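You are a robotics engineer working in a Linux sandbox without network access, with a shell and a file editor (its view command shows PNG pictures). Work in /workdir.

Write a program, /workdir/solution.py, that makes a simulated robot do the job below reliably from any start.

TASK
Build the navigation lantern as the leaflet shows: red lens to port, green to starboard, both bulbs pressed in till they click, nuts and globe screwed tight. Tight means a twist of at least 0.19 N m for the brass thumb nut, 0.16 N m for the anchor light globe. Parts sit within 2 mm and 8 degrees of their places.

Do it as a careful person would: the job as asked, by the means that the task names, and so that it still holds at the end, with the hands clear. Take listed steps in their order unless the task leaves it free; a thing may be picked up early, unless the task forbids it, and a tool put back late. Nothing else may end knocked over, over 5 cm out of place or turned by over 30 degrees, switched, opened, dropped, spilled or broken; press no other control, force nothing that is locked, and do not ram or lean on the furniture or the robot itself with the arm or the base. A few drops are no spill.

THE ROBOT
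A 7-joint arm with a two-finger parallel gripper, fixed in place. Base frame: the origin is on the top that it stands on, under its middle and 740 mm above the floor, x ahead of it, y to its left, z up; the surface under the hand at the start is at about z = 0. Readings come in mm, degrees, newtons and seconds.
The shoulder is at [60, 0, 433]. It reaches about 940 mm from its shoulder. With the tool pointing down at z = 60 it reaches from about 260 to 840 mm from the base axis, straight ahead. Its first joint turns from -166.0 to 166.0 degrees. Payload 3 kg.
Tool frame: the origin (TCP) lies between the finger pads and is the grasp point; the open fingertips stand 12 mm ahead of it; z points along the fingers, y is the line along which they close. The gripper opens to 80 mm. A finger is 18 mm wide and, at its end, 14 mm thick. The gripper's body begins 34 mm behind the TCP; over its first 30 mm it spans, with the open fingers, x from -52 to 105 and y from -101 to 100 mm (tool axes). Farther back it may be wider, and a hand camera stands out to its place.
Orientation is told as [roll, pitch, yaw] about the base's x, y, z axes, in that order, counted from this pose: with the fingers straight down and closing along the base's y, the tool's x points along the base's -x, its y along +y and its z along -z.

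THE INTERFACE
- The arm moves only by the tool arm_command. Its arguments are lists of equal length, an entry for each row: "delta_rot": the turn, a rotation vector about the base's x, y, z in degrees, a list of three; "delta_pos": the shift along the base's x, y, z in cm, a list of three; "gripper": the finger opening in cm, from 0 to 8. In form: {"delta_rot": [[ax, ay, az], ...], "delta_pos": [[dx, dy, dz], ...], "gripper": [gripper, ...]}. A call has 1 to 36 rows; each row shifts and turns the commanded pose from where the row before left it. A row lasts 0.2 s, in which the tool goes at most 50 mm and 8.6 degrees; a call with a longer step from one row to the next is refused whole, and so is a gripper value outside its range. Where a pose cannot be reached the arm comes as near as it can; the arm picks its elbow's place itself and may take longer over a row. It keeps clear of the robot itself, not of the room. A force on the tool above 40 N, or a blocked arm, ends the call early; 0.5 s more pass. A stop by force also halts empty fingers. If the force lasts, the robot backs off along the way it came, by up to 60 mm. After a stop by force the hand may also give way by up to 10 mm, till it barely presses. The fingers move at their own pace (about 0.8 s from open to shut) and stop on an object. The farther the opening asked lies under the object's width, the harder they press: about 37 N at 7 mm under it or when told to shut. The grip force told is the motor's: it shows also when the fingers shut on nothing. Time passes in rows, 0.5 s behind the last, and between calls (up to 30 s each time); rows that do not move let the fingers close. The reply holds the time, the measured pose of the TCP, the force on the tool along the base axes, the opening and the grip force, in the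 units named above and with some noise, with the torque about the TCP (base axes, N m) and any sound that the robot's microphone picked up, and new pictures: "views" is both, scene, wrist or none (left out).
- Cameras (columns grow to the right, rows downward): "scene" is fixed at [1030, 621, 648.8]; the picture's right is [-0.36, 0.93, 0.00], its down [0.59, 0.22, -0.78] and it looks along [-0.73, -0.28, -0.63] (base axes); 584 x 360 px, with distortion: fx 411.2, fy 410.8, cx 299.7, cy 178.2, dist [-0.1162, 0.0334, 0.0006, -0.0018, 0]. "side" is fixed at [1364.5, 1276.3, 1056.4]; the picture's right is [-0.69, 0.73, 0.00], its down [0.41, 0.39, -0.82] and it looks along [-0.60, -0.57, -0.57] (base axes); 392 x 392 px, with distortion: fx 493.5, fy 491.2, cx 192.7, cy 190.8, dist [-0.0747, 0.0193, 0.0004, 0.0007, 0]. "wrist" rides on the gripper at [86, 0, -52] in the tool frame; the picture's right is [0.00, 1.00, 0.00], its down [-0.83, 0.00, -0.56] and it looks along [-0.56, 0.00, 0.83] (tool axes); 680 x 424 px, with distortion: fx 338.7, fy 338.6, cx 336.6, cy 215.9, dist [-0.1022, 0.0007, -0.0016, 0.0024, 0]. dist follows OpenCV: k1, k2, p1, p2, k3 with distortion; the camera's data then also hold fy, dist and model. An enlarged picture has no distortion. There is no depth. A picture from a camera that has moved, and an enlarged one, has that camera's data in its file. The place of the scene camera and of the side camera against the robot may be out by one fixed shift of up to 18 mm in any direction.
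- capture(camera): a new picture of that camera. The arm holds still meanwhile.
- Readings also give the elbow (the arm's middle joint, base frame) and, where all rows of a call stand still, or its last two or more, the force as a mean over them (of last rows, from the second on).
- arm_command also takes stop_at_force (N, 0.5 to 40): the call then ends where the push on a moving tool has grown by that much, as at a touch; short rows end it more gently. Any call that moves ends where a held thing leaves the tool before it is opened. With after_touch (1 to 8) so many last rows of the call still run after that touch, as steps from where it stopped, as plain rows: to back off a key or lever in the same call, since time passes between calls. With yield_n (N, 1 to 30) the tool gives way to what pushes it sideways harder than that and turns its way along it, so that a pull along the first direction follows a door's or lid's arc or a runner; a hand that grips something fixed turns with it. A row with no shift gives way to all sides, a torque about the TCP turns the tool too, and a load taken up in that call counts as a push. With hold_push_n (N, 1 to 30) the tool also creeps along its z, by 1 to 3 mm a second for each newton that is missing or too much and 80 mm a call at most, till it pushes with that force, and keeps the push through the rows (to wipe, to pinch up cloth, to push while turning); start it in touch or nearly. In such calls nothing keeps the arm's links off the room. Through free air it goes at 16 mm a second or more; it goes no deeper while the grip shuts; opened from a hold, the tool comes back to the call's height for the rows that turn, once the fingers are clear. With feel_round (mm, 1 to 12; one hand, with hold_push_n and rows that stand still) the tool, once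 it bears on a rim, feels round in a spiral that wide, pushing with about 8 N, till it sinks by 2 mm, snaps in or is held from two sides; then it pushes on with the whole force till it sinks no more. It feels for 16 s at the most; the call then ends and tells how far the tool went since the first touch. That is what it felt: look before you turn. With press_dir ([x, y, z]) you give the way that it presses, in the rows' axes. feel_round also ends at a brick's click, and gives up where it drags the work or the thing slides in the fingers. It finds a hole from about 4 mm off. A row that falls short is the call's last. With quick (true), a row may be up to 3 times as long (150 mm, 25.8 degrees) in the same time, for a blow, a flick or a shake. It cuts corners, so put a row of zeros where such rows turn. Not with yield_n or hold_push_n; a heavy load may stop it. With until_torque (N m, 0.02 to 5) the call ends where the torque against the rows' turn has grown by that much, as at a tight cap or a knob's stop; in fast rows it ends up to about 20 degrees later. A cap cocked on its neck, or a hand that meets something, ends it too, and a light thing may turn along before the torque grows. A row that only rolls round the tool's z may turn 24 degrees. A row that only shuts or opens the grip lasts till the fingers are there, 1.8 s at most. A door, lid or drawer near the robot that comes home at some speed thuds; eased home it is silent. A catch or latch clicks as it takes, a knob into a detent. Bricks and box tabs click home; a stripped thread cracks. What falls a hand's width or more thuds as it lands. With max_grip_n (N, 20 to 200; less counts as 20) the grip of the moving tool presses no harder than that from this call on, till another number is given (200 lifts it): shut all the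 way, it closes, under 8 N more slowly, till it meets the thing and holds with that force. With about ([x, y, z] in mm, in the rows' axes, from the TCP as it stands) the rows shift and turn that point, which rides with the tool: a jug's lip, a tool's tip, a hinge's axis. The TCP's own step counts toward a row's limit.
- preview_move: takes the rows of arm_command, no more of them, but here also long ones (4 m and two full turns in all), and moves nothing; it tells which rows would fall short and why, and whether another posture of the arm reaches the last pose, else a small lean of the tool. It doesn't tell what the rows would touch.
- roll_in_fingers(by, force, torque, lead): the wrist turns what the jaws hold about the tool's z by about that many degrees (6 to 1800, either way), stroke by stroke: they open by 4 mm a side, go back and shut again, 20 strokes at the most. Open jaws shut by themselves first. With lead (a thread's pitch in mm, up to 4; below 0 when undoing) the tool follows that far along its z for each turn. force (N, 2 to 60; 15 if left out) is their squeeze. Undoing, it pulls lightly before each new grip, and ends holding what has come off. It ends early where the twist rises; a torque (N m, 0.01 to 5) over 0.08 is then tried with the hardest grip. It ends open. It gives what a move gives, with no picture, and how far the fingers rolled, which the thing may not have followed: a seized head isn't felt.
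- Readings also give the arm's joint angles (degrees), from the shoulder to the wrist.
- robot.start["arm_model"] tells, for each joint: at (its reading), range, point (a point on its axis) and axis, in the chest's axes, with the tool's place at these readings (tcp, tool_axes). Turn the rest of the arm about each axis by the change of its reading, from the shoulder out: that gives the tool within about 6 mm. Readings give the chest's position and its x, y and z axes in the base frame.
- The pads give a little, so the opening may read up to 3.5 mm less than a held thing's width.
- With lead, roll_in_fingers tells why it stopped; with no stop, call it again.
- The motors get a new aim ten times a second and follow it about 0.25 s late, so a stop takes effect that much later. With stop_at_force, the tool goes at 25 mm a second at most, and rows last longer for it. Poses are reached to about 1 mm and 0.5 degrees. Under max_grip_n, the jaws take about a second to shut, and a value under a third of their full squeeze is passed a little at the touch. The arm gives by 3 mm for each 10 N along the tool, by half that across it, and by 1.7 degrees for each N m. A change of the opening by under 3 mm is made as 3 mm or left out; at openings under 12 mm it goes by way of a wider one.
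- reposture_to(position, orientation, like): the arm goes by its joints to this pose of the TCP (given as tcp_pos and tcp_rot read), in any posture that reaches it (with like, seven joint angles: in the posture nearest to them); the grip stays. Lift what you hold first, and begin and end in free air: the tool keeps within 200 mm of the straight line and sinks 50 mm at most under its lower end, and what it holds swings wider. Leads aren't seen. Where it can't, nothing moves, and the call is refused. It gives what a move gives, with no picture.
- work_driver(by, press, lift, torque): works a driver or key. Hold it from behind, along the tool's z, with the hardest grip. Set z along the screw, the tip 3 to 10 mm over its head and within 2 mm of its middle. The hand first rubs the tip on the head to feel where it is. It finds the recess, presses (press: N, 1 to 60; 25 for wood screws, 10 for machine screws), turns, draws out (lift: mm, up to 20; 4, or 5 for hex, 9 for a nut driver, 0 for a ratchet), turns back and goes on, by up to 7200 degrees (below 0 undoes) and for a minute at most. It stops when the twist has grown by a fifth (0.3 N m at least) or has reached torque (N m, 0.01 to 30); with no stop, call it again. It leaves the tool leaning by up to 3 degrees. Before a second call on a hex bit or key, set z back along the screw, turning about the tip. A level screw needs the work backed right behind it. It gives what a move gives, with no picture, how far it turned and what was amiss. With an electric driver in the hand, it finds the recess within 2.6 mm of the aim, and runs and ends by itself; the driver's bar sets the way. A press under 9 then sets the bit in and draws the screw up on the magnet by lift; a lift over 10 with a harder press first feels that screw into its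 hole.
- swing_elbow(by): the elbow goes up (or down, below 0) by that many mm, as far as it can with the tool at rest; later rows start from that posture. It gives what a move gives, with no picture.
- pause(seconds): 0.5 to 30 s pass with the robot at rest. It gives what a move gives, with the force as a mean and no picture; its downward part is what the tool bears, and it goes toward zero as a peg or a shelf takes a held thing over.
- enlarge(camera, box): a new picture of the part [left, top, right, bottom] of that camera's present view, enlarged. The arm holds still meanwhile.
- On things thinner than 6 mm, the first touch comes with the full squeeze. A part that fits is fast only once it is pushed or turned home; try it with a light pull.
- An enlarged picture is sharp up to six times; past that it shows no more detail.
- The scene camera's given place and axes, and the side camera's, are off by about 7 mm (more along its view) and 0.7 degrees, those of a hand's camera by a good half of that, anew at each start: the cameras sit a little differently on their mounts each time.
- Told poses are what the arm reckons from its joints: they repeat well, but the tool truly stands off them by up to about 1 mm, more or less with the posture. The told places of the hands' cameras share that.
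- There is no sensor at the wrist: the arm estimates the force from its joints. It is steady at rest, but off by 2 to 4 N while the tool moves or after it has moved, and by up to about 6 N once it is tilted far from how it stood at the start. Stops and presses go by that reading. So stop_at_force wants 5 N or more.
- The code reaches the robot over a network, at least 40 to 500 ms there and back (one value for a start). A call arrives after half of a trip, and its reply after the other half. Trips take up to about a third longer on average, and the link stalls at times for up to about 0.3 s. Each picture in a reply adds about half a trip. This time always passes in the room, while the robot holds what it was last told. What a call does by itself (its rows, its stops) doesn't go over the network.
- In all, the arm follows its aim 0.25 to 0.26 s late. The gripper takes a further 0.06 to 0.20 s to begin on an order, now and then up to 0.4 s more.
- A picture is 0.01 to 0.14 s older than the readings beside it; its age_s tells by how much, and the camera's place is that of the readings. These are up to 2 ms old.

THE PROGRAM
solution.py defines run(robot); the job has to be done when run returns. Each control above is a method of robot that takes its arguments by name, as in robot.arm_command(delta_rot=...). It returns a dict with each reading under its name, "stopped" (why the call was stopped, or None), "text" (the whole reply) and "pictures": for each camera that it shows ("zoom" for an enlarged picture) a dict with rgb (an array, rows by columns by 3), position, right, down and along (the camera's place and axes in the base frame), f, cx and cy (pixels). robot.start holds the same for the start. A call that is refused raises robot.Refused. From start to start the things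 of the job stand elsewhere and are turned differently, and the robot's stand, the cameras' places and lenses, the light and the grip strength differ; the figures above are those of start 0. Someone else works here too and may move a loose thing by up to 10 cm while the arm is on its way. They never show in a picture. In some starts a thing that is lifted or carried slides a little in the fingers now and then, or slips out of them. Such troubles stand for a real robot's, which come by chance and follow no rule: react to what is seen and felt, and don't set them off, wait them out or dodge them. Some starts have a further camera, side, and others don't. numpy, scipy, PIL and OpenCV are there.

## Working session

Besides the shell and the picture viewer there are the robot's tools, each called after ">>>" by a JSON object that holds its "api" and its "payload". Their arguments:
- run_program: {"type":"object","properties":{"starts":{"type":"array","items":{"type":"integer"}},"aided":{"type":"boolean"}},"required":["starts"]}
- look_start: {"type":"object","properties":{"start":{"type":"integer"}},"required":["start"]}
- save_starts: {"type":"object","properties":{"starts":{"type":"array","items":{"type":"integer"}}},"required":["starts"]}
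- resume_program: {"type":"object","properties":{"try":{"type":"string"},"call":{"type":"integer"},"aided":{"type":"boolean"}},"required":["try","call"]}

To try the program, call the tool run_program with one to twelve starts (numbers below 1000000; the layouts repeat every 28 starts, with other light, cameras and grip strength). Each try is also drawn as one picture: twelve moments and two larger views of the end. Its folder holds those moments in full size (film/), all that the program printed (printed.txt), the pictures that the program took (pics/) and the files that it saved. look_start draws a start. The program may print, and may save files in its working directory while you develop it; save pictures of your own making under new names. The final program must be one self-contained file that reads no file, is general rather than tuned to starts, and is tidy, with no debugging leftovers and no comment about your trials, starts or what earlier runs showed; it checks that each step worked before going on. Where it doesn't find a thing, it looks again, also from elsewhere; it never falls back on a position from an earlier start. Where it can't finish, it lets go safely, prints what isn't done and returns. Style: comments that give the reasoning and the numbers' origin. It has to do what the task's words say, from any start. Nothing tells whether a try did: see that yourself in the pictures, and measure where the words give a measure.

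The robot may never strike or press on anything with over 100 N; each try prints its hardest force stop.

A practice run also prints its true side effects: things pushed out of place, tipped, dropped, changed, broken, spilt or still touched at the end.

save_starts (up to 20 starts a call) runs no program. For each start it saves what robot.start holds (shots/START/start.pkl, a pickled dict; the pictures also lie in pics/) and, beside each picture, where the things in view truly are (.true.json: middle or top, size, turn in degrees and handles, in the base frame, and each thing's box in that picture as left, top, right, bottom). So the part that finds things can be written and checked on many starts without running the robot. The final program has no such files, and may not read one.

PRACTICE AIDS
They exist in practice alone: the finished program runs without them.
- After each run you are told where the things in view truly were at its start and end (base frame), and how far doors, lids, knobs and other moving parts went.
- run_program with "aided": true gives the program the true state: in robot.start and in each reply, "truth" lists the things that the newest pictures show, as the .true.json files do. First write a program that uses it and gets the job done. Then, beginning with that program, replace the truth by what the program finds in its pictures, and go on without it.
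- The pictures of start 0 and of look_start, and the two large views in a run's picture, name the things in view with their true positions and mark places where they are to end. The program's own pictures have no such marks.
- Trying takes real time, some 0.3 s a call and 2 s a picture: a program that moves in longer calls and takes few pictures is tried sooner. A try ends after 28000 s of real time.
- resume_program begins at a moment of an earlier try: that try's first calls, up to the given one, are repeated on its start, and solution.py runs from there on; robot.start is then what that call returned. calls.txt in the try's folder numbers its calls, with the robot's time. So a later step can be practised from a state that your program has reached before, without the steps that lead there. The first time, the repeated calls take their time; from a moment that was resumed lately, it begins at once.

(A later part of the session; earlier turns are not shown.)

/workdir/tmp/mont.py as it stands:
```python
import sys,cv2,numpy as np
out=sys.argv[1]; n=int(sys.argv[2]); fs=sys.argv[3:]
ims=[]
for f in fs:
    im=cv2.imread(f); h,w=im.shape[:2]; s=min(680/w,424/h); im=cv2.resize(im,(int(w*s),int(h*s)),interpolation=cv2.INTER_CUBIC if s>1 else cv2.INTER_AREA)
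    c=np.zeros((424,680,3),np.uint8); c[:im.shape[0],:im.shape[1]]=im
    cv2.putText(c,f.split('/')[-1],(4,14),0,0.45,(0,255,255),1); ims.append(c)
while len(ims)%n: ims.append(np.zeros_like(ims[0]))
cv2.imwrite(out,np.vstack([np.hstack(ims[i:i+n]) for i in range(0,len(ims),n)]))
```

View /workdir/tmp/m.png

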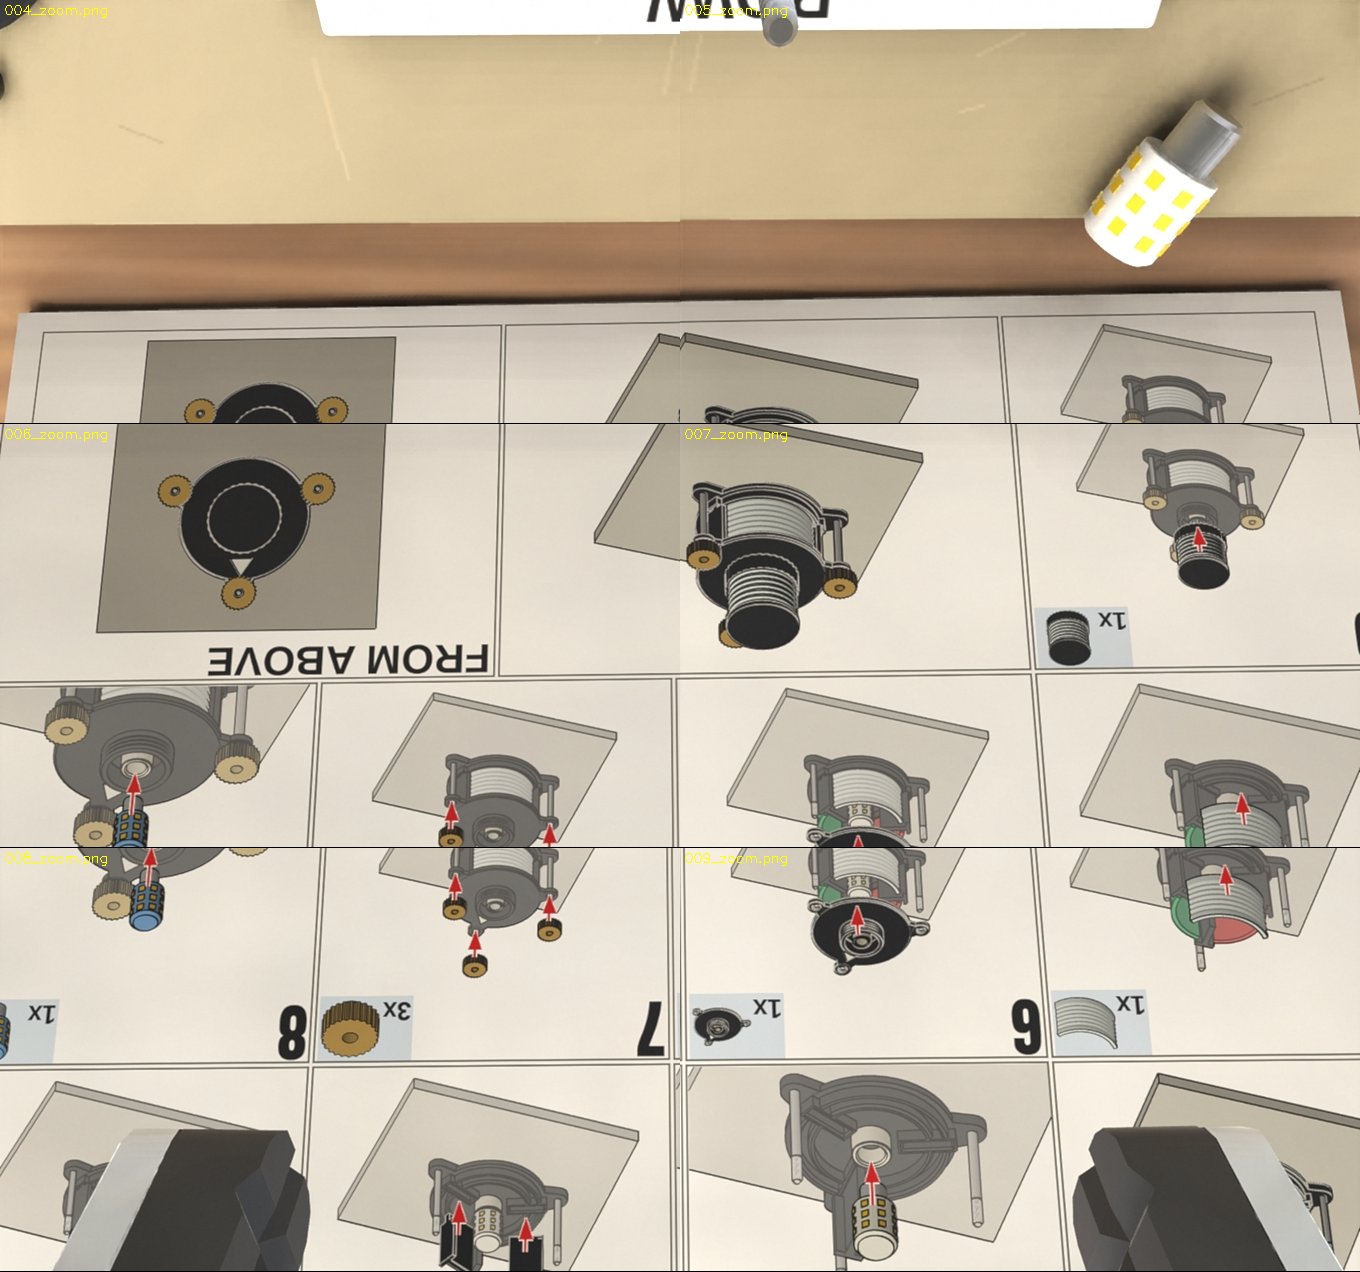

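View /workdir/tmp/m2.png

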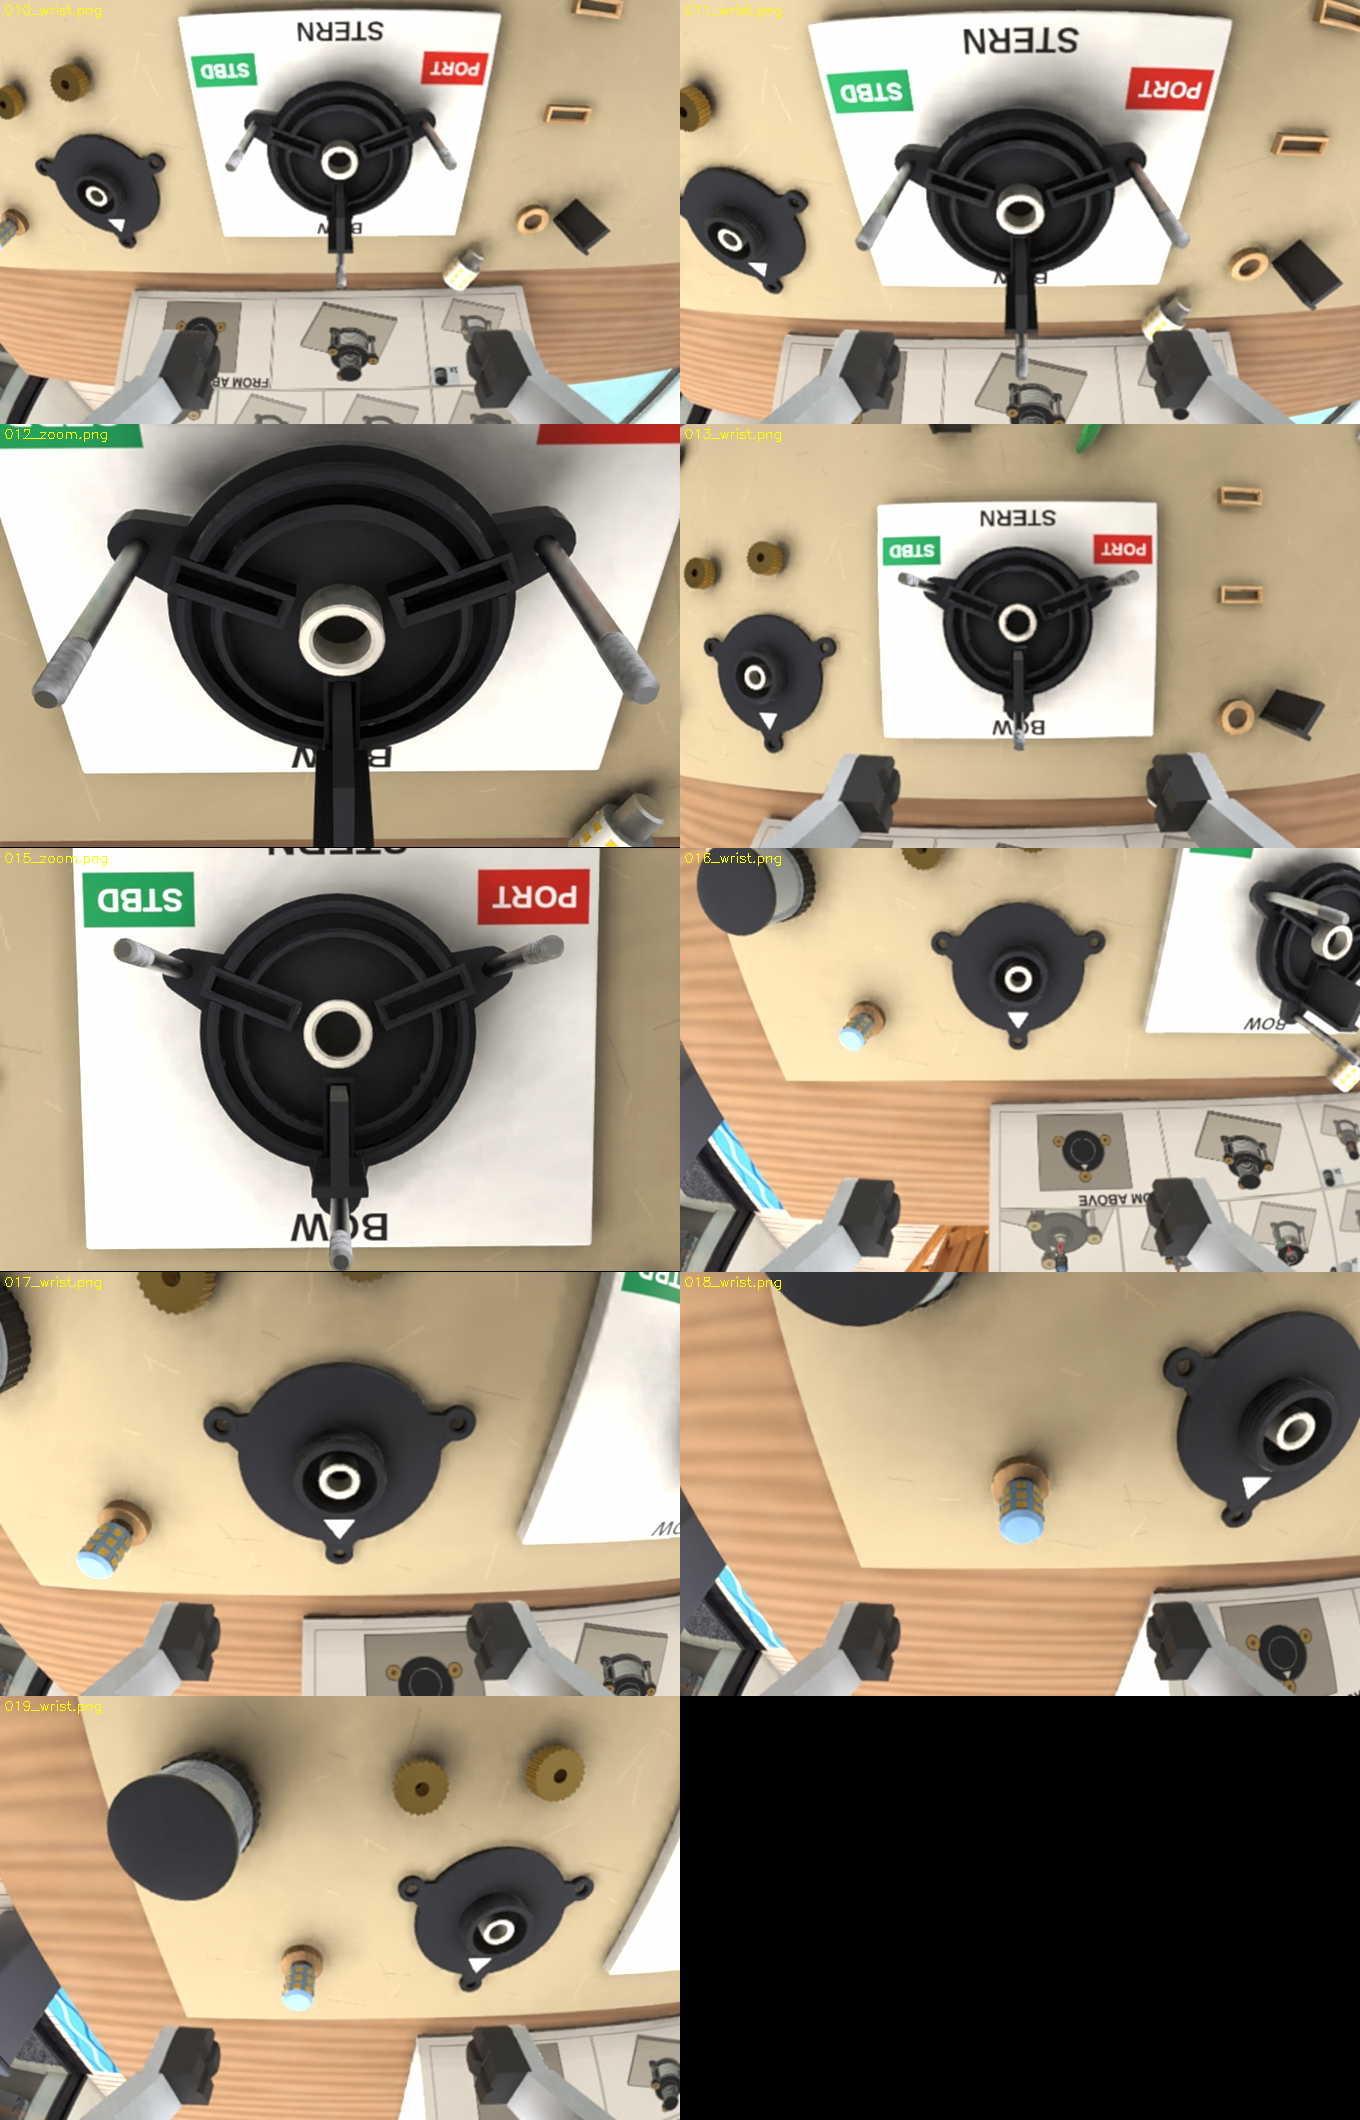

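```bash
cd /workdir; pip list 2>/dev/null | head -40; python3 --version
cat > solution.py <<'E'
import numpy as np, cv2, os, time, pickle
from scipy.spatial.transform import Rotation as Rot
R0=np.diag([-1.,1,-1])
def toR(rpy): return Rot.from_euler('xyz',rpy,degrees=True).as_matrix()@R0
CAMP=np.array([86,0,-52.]); CAMZ=np.array([-0.56,0,0.83])
def run(robot):
    st={'p':np.array(robot.start['tcp_pos']),'R':toR(robot.start['tcp_rot']),'g':8,'last':robot.start}
    log=[]
    def go(p,R,g=None,views=None):
        if np.shape(R)==(3,): R=toR(R)
        if g is not None: st['g']=g
        g=st['g']
        p=np.array(p,float)
        dr=Rot.from_matrix(R@st['R'].T).as_rotvec(degrees=True); dp=p-st['p']
        n=int(max(1,np.ceil(np.linalg.norm(dp)/40),np.ceil(np.linalg.norm(dr)/8)))
        kw={} if views is None else {'views':views}
        r=robot.arm_command(delta_pos=[list(dp/n/10)]*n+[[0,0,0]]*3,delta_rot=[list(dr/n)]*n+[[0,0,0]]*3,gripper=[g]*(n+3),**kw)
        print(np.round(p),r['tcp_pos'],r['tcp_rot'],r['joint angles'],r['stopped']); st['p']=p; st['R']=R; st['last']=r
        return r
    w0=robot.start['pictures']['wrist']; R=st['R']
    Xp=R.T@(w0['position']-st['p']); XR=R.T@np.c_[w0['right'],w0['down'],w0['along']]
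    print(Xp,XR)
    def zoom(tag,pt,rad,cam='wrist'):
        r=st['last']
        if cam=='wrist':
            R=toR(r['tcp_rot']); C=R@XR; c=np.array(r['tcp_pos'])+R@Xp; w=w0
        else:
            w=robot.start['pictures'][cam]; C=np.c_[w['right'],w['down'],w['along']]; c=w['position']
        q=C.T@(np.array(pt,float)-c)
        uv,_=cv2.projectPoints(q[None],np.zeros(3),np.zeros(3),np.array([[w['f'],0,w['cx']],[0,w['fy'],w['cy']],[0,0,1]]),w['dist'])
        u,v=uv.ravel(); h=w['f']*rad/q[2]; H,W=w['rgb'].shape[:2]
        box=[max(0,u-h*W/H),max(0,v-h),min(W,u+h*W/H),min(H,v+h)]
        z=robot.enlarge(camera=cam,box=[int(b) for b in box])
        log.append((tag,z['pictures']['zoom'],{k:v for k,v in z.items() if k not in('pictures','truth')},r['tcp_pos'],r['tcp_rot']))
        print(len(log)-1,tag,[int(b) for b in box],z['text'][:60])
    def look(pt,dist,yaw,pitch):
        R=Rot.from_euler('z',yaw,degrees=True).as_matrix()@toR([0,pitch,0])
        p=np.array(pt)-R@(CAMP+dist*CAMZ)
        go(p,R)
    F=[320,395,40]
    for i,(yaw,pitch,d) in enumerate([(0,0,260),(0,30,260),(0,-20,300),(60,0,260),(120,0,260),(180,0,260),(180,30,260),(60,30,260),(-45,0,260)]):
        look(F,d,yaw,pitch); zoom('footw%d'%i,F,125); zoom('foot%d'%i,F,65)
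        if i in(0,1,2,4): zoom('footc%d'%i,[305,420,35],30)
    # fingers
    go([300,395,200],[0,0,0])
    for g in (8,4,1.5,0):
        go([300,395,200],[0,0,0],g=g); r=go([300,395,200],[0,0,0],g=g,views='wrist')
        for s in ((-1,1) if g>3 else (0,)):
            zoom('finger%g_%d'%(g,s),np.array(r['tcp_pos'])+[0,s*(g*5+8),0],20)
    go([300,395,200],[0,0,0],g=8)
    for name,pt,rad,yaws in [('screen',[387,597,32],35,(0,60,120)),('white',[148,730,32],45,(30,90,150)),('green',[169,451,32],42,(0,60,150)),('bigb',[443,512,21],28,(0,60)),('deck',[350,195,18],65,(0,90)),('smallb',[395,75,28],28,(0,60)),('nut',[270,203,17],20,(0,60)),('globe',[289,33,37],45,(0,60))]:
        for k,yaw in enumerate(yaws):
            look(pt,230,yaw,[-15,25,0][k] if name not in('white',) else 0); zoom('%s%d'%(name,k),pt,rad)
    go([330,300,250],[0,0,0])
    for yaw in (0,60,105,150,195):
        go([200,600,250],[0,0,yaw]); zoom('hand%d'%yaw,[200,600,330],130,'scene'); zoom('handside%d'%yaw,[200,600,330],130,'side')
    pickle.dump(log,open('log.pkl','wb'))
E
```

```text
Python 3.13.15
```

>>> {"api": "run_program", "payload": {"starts": [2]}}

```text
start 2: the program ran to its end; ended at 131 s after 101 calls; force stops 0; side effects: none; picture: runs/005_start2/film.png
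truly, at the start (base frame, mm): light screen middle [176.0, 348.0, 32.0], turned -92.0 degrees; light screen middle [387.0, 597.0, 32.0], turned -33.0 degrees; red side lens middle [258.0, 760.0, 32.0], turned -130.0 degrees; white stern lens middle [148.0, 730.0, 32.0], turned 26.0 degrees; green side lens middle [169.0, 451.0, 32.0], turned 78.0 degrees; lantern deck middle [369.0, 195.0, 18.0], turned -90.0 degrees; large lantern bulb middle [443.0, 512.0, 21.0], turned 155.0 degrees; small lantern bulb middle [395.0, 75.0, 28.0], turned -90.0 degrees; brass thumb nut middle [170.0, 83.0, 17.0], turned -172.0 degrees; brass thumb nut middle [270.0, 203.0, 17.0], turned -85.0 degrees; brass thumb nut middle [278.0, 138.0, 17.0], turned -173.0 degrees; anchor light globe middle [289.0, 33.0, 37.0], turned 134.0 degrees; lantern foot middle [320.0, 395.0, 58.0], turned -90.0 degrees; lantern kit board middle [295.0, 395.0, 9.0], turned -90.0 degrees; lantern leaflet middle [585.0, 380.0, 133.0], turned -89.0 degrees
truly, at the end (base frame, mm): light screen middle [176.0, 348.0, 32.0], turned -92.0 degrees; light screen middle [387.0, 597.0, 32.0], turned -33.0 degrees; red side lens middle [258.0, 760.0, 32.0], turned -130.0 degrees; white stern lens middle [148.0, 730.0, 32.0], turned 26.0 degrees; green side lens middle [169.0, 451.0, 32.0], turned 78.0 degrees; lantern deck middle [369.0, 195.0, 18.0], turned -90.0 degrees; large lantern bulb middle [443.0, 512.0, 21.0], turned 155.0 degrees; small lantern bulb middle [395.0, 75.0, 28.0], turned -90.0 degrees; brass thumb nut middle [170.0, 83.0, 17.0], turned -172.0 degrees; brass thumb nut middle [270.0, 203.0, 17.0], turned -85.0 degrees; brass thumb nut middle [278.0, 138.0, 17.0], turned -173.0 degrees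; anchor light globe middle [289.0, 33.0, 37.0], turned 134.0 degrees; teal crew t-shirt middle [272.0, 956.0, 34.0], its own corners (two of the hem, then the upper outer ends) [[238.0, 845.0, 11.0], [329.0, 951.0, 6.0], [315.0, 964.0, 18.0], [198.0, 917.0, 5.0]], the middle of its top edge [301.0, 1019.0, 9.0], 19% lying open; white washing basket middle [280.0, 948.0, 30.0], turned 0.0 degrees; lantern foot middle [320.0, 395.0, 58.0], turned -90.0 degrees; lantern kit board middle [295.0, 395.0, 9.0], turned -90.0 degrees
.5] [101.4, 22.6, -57.8, 164.4, 133.2, 10.9, -85.0] None
41 smallb0 [275, 172, 407, 255] 5.07 times; it has an f, cx and cy of its own
[405.  92. 172.] [403.7, 90.0, 172.1] [-0.3, 25.1, 59.5] [96.4, 32.6, -66.9, 149.9, 24.9, 42.0, -54.6] None
42 smallb1 [271, 176, 404, 259] 5.07 times; it has an f, cx and cy of its own
[193. 203. 140.] [191.1, 200.8, 139.9] [-0.1, -15.2, -0.4] [131.6, 24.6, -39.7, 162.2, 132.8, 0.4, -38.1] None
43 nut0 [294, 185, 388, 244] 7.16 times; it has an f, cx and cy of its own
[280. 220. 161.] [278.5, 217.4, 161.1] [-0.4, 24.8, 59.6] [113.2, 19.2, -59.4, 155.1, 19.2, 41.9, -25.6] None
44 nut1 [291, 188, 385, 247] 7.14 times; it has an f, cx and cy of its own
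[212.  33. 160.] [248.5, 134.1, 160.7] [-5.5, 7.0, 32.4] [147.2, 28.7, -81.8, 173.8, 68.6, 29.6, -36.6] None
45 globe0 [58, 76, 303, 228] 2.42 times; it has an f, cx and cy of its own
[299.  50. 181.] [335.3, 151.7, 181.5] [20.7, 39.2, 103.3] [115.8, 40.8, -67.3, 146.5, 18.3, 59.3, -70.9] None
46 globe1 [247, 78, 438, 198] 3.43 times; it has an f, cx and cy of its own
[330. 300. 250.] [366.4, 401.7, 250.7] [3.1, 19.6, 34.4] [114.4, 43.7, -70.6, 118.7, 48.0, 76.3, -16.5] None
[200. 600. 250.] [237.0, 701.7, 250.7] [3.1, 19.6, 34.5] [98.0, 64.3, -49.9, 59.1, 55.4, 91.4, 19.8] None
47 hand0 [107, 61, 364, 220] 2.19 times; it has an f, cx and cy of its own
48 handside0 [228, 47, 343, 162] 3.29 times; it has an f, cx and cy of its own
[200. 600. 250.] [237.1, 701.0, 250.6] [3.0, 19.7, 94.3] [95.4, 71.0, -48.8, 42.2, 39.2, 98.5, -29.1] None
49 hand60 [107, 61, 364, 220] 2.19 times; it has an f, cx and cy of its own
50 handside60 [228, 47, 343, 162] 3.29 times; it has an f, cx and cy of its own
[200. 600. 250.] [237.0, 700.9, 250.7] [2.8, 19.8, 139.3] [109.3, 64.8, -52.7, 63.7, 29.9, 80.0, -73.3] None
51 hand105 [107, 61, 364, 220] 2.19 times; it has an f, cx and cy of its own
52 handside105 [228, 47, 343, 162] 3.29 times; it has an f, cx and cy of its own
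[200. 600. 250.] [236.8, 700.9, 250.6] [3.0, 19.9, -175.9] [118.0, 56.4, -51.7, 84.9, 25.8, 54.1, -115.9] None
53 hand150 [107, 61, 364, 220] 2.19 times; it has an f, cx and cy of its own
54 handside150 [228, 47, 343, 162] 3.29 times; it has an f, cx and cy of its own
[200. 600. 250.] [236.8, 701.4, 250.7] [3.2, 19.8, -130.5] [111.8, 44.7, -39.0, 98.2, 23.9, 31.4, -162.7] None
55 hand195 [107, 61, 364, 220] 2.19 times; it has an f, cx and cy of its own
56 handside195 [228, 47, 343, 162] 3.29 times; it has an f, cx and cy of its own
```

```bash
cd /workdir/runs/005_start2; grep -v 'times;' printed.txt | head -42; cat > /workdir/tmp/logm.py <<'E'
import sys,pickle,cv2,numpy as np
log=pickle.load(open(sys.argv[1],'rb')); n=int(sys.argv[2]); gam=float(sys.argv[3]); idx=[int(a) for a in sys.argv[4:]]
ims=[]
for i in idx:
    im=log[i][1]['rgb'][...,::-1]; im=(255*(im/255.)**gam).astype(np.uint8)
    c=np.zeros((424,680,3),np.uint8); c[:im.shape[0],:im.shape[1]]=im[:424,:680]
    cv2.putText(c,f'{i} {log[i][0]}',(4,14),0,0.5,(0,0,255),1); ims.append(c)
while len(ims)%n: ims.append(np.zeros_like(ims[0]))
cv2.imwrite('/workdir/tmp/m.png',np.vstack([np.hstack(ims[i:i+n]) for i in range(0,len(ims),n)]))
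E
python3 /workdir/tmp/logm.py log.pkl 2 0.55 1 2 4 7 12 13 15 17
```

```text
[ 85.1  -0.2 -51.6] [[-1.000e-03 -8.268e-01 -5.625e-01]
 [ 1.000e+00 -1.000e-03 -3.000e-04]
 [-3.000e-04 -5.625e-01  8.268e-01]]
[260. 395. 204.] [260.3, 395.2, 203.8] [0.0, 0.0, 0.0] [56.5, 8.9, 6.2, 148.3, -2.5, 22.9, 64.9] None
[350. 395. 212.] [349.9, 395.2, 211.8] [-0.1, 29.9, -0.2] [38.4, 21.7, 8.8, 123.8, 21.7, 57.9, 32.1] None
[176. 395. 197.] [175.6, 395.1, 197.4] [-0.1, -19.9, 0.1] [107.3, 7.7, -32.1, 153.0, -45.6, 21.5, 118.4] None
[290. 343. 204.] [289.2, 343.5, 203.7] [-0.1, 0.0, 60.0] [72.7, 5.5, -15.6, 153.9, 3.8, 20.8, -6.3] None
[350. 343. 204.] [350.2, 343.3, 203.5] [0.2, 0.0, 120.1] [59.1, 9.8, -8.7, 147.0, 3.9, 23.6, -73.2] None
[380. 395. 204.] [379.9, 394.8, 203.3] [0.3, 0.0, 179.6] [52.3, 16.6, -1.2, 135.7, 0.3, 27.9, -128.8] None
[290. 395. 212.] [289.5, 395.3, 211.5] [0.0, 30.1, 179.8] [90.9, 10.4, -28.6, 146.5, -66.2, 23.8, -54.9] None
[335. 421. 212.] [334.0, 421.1, 211.7] [0.0, 30.4, 60.1] [80.7, 30.3, -24.9, 111.8, 10.5, 71.4, -10.7] None
[278. 437. 204.] [277.3, 436.0, 203.4] [-0.1, 0.1, -45.1] [107.6, 19.4, -41.0, 138.8, 26.9, 29.1, 89.5] None
[300. 395. 200.] [299.6, 394.2, 199.6] [0.1, 0.2, 0.0] [97.4, 14.8, -35.6, 144.1, 21.0, 25.2, 43.5] None
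[300. 395. 200.] [299.6, 394.2, 199.6] [0.1, 0.2, 0.0] [97.4, 14.8, -35.6, 144.1, 21.0, 25.2, 43.5] None
[300. 395. 200.] [299.6, 394.2, 199.6] [0.1, 0.2, 0.0] [97.4, 14.8, -35.6, 144.1, 21.0, 25.2, 43.5] None
[300. 395. 200.] [299.6, 394.2, 199.6] [0.1, 0.2, 0.0] [97.4, 14.8, -35.6, 144.1, 21.0, 25.2, 43.5] None
[300. 395. 200.] [299.6, 394.2, 199.6] [0.1, 0.2, 0.0] [97.4, 14.8, -35.6, 144.1, 21.0, 25.2, 43.5] None
[300. 395. 200.] [299.6, 394.2, 199.6] [0.1, 0.2, 0.0] [97.4, 14.8, -35.6, 144.1, 21.0, 25.2, 43.5] None
[300. 395. 200.] [299.6, 394.2, 199.6] [0.1, 0.2, 0.0] [97.4, 14.8, -35.6, 144.1, 21.0, 25.2, 43.5] None
[300. 395. 200.] [299.6, 394.2, 199.6] [0.1, 0.2, 0.0] [97.4, 14.8, -35.6, 144.1, 21.0, 25.2, 43.5] None
[300. 395. 200.] [299.6, 394.2, 199.6] [0.1, 0.2, 0.0] [97.4, 14.8, -35.6, 144.1, 21.0, 25.2, 43.5] None
[300. 395. 200.] [299.6, 394.2, 199.6] [0.1, 0.2, 0.0] [97.4, 14.8, -35.6, 144.1, 21.0, 25.2, 43.5] None
[310. 597. 155.] [308.7, 596.7, 154.7] [0.0, -15.0, -0.1] [102.5, 45.9, -33.9, 107.7, 18.3, 29.7, 62.5] None
[397. 614. 176.] [395.9, 613.4, 175.3] [0.1, 25.0, 60.1] [66.5, 67.5, -11.4, 46.9, 10.5, 91.5, -2.4] None
[408. 560. 171.] [407.7, 559.7, 170.3] [-0.2, 0.3, 120.0] [61.1, 39.7, -3.1, 101.4, 2.7, 39.0, -63.4] None
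[111. 709. 171.] [110.1, 708.3, 169.9] [0.2, -0.1, 29.8] [99.8, 49.2, -17.0, 86.3, 17.7, 46.9, 46.5] None
[148. 687. 171.] [147.0, 687.0, 170.1] [-0.1, -0.1, 90.0] [88.6, 44.9, -6.8, 92.0, 6.8, 43.4, -11.2] None
[185. 709. 171.] [183.6, 708.3, 169.7] [-0.1, 0.2, 149.9] [76.9, 49.3, 4.1, 83.6, -4.4, 47.2, -67.3] None
[ 92. 451. 155.] [90.9, 449.8, 154.8] [0.0, -14.9, -0.1] [131.6, 24.3, -38.7, 145.6, 0.2, 16.5, 95.2] None
[179. 468. 176.] [178.4, 466.9, 175.2] [0.0, 25.0, 59.8] [82.8, 26.3, -8.9, 121.8, 11.8, 57.3, 5.6] None
[206. 430. 171.] [206.0, 428.7, 170.5] [-0.1, -0.1, 149.9] [69.2, 15.6, 1.7, 145.9, -1.3, 18.4, -77.8] None
[366. 512. 144.] [365.1, 510.3, 144.0] [0.0, -15.1, -0.2] [103.2, 44.2, -39.0, 119.5, 32.0, 22.2, 44.6] None
[453. 529. 165.] [452.2, 527.5, 164.2] [-0.1, 25.0, 59.8] [69.1, 57.2, -22.3, 71.0, 15.6, 80.1, -13.7] None
[273. 195. 141.] [272.4, 193.5, 140.6] [0.0, -14.9, -0.1] [53.5, 16.9, 9.2, 173.8, 42.9, -23.6, 20.7] None
[350. 215. 162.] [349.6, 212.9, 161.4] [-0.3, 25.1, 89.5] [106.3, 24.4, -57.2, 151.4, 6.8, 34.3, -47.7] None
[318.  75. 151.] [316.7, 72.5, 151.4] [0.1, -15.1, -0.5] [101.4, 22.6, -57.8, 164.4, 133.2, 10.9, -85.0] None
[405.  92. 172.] [403.7, 90.0, 172.1] [-0.3, 25.1, 59.5] [96.4, 32.6, -66.9, 149.9, 24.9, 42.0, -54.6] None
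[193. 203. 140.] [191.1, 200.8, 139.9] [-0.1, -15.2, -0.4] [131.6, 24.6, -39.7, 162.2, 132.8, 0.4, -38.1] None
[280. 220. 161.] [278.5, 217.4, 161.1] [-0.4, 24.8, 59.6] [113.2, 19.2, -59.4, 155.1, 19.2, 41.9, -25.6] None
[212.  33. 160.] [248.5, 134.1, 160.7] [-5.5, 7.0, 32.4] [147.2, 28.7, -81.8, 173.8, 68.6, 29.6, -36.6] None
[299.  50. 181.] [335.3, 151.7, 181.5] [20.7, 39.2, 103.3] [115.8, 40.8, -67.3, 146.5, 18.3, 59.3, -70.9] None
[330. 300. 250.] [366.4, 401.7, 250.7] [3.1, 19.6, 34.4] [114.4, 43.7, -70.6, 118.7, 48.0, 76.3, -16.5] None
```

View /workdir/tmp/m.png

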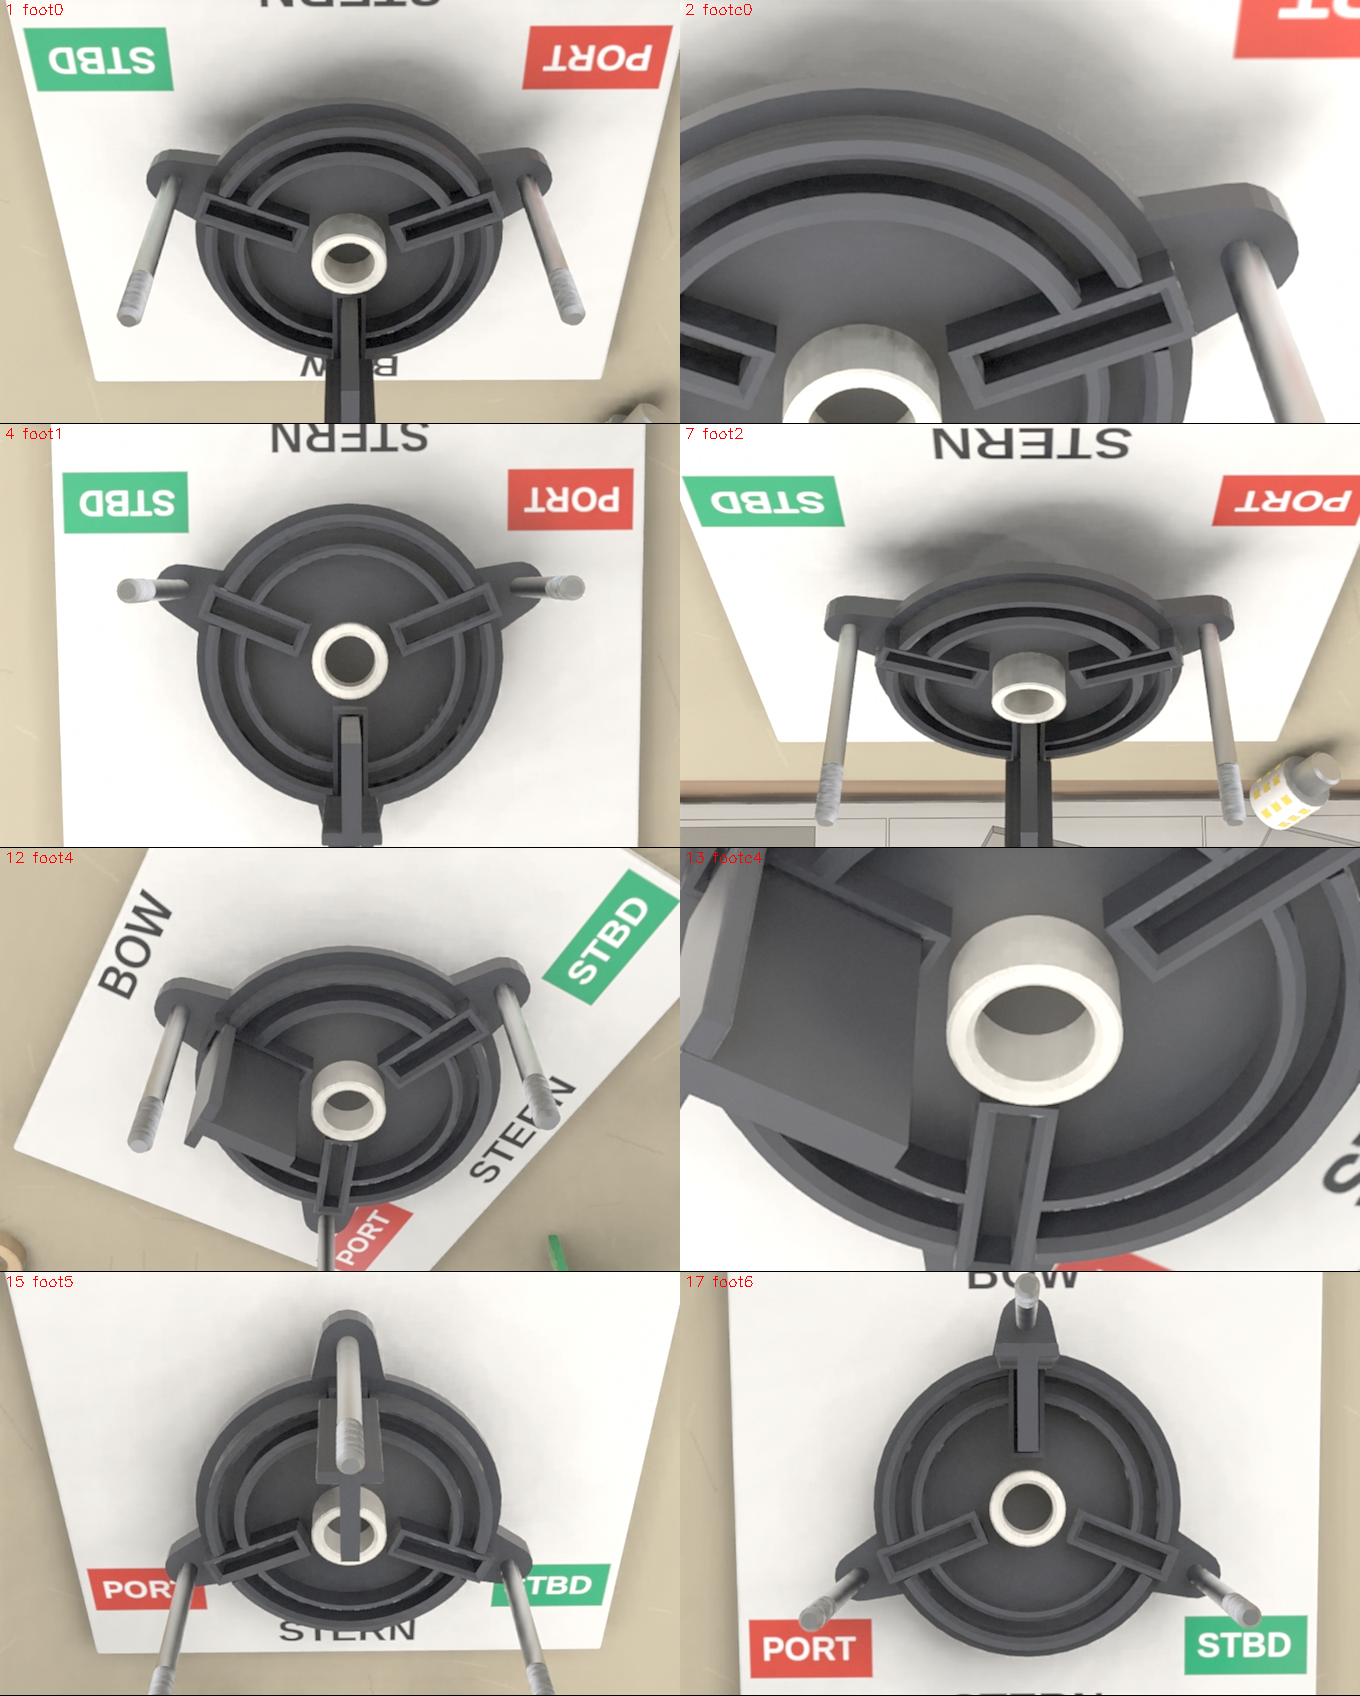

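```bash
cd /workdir/runs/005_start2; python3 /workdir/tmp/logm.py log.pkl 3 0.6 28 29 30 31 32 33 34 35 36 37 38 39; cp /workdir/tmp/m.png /workdir/tmp/m2.png;  python3 /workdir/tmp/logm.py log.pkl 3 0.7 40 41 42 43 45 46 22 23 26 47 51 55
```

```text
(no output)
```

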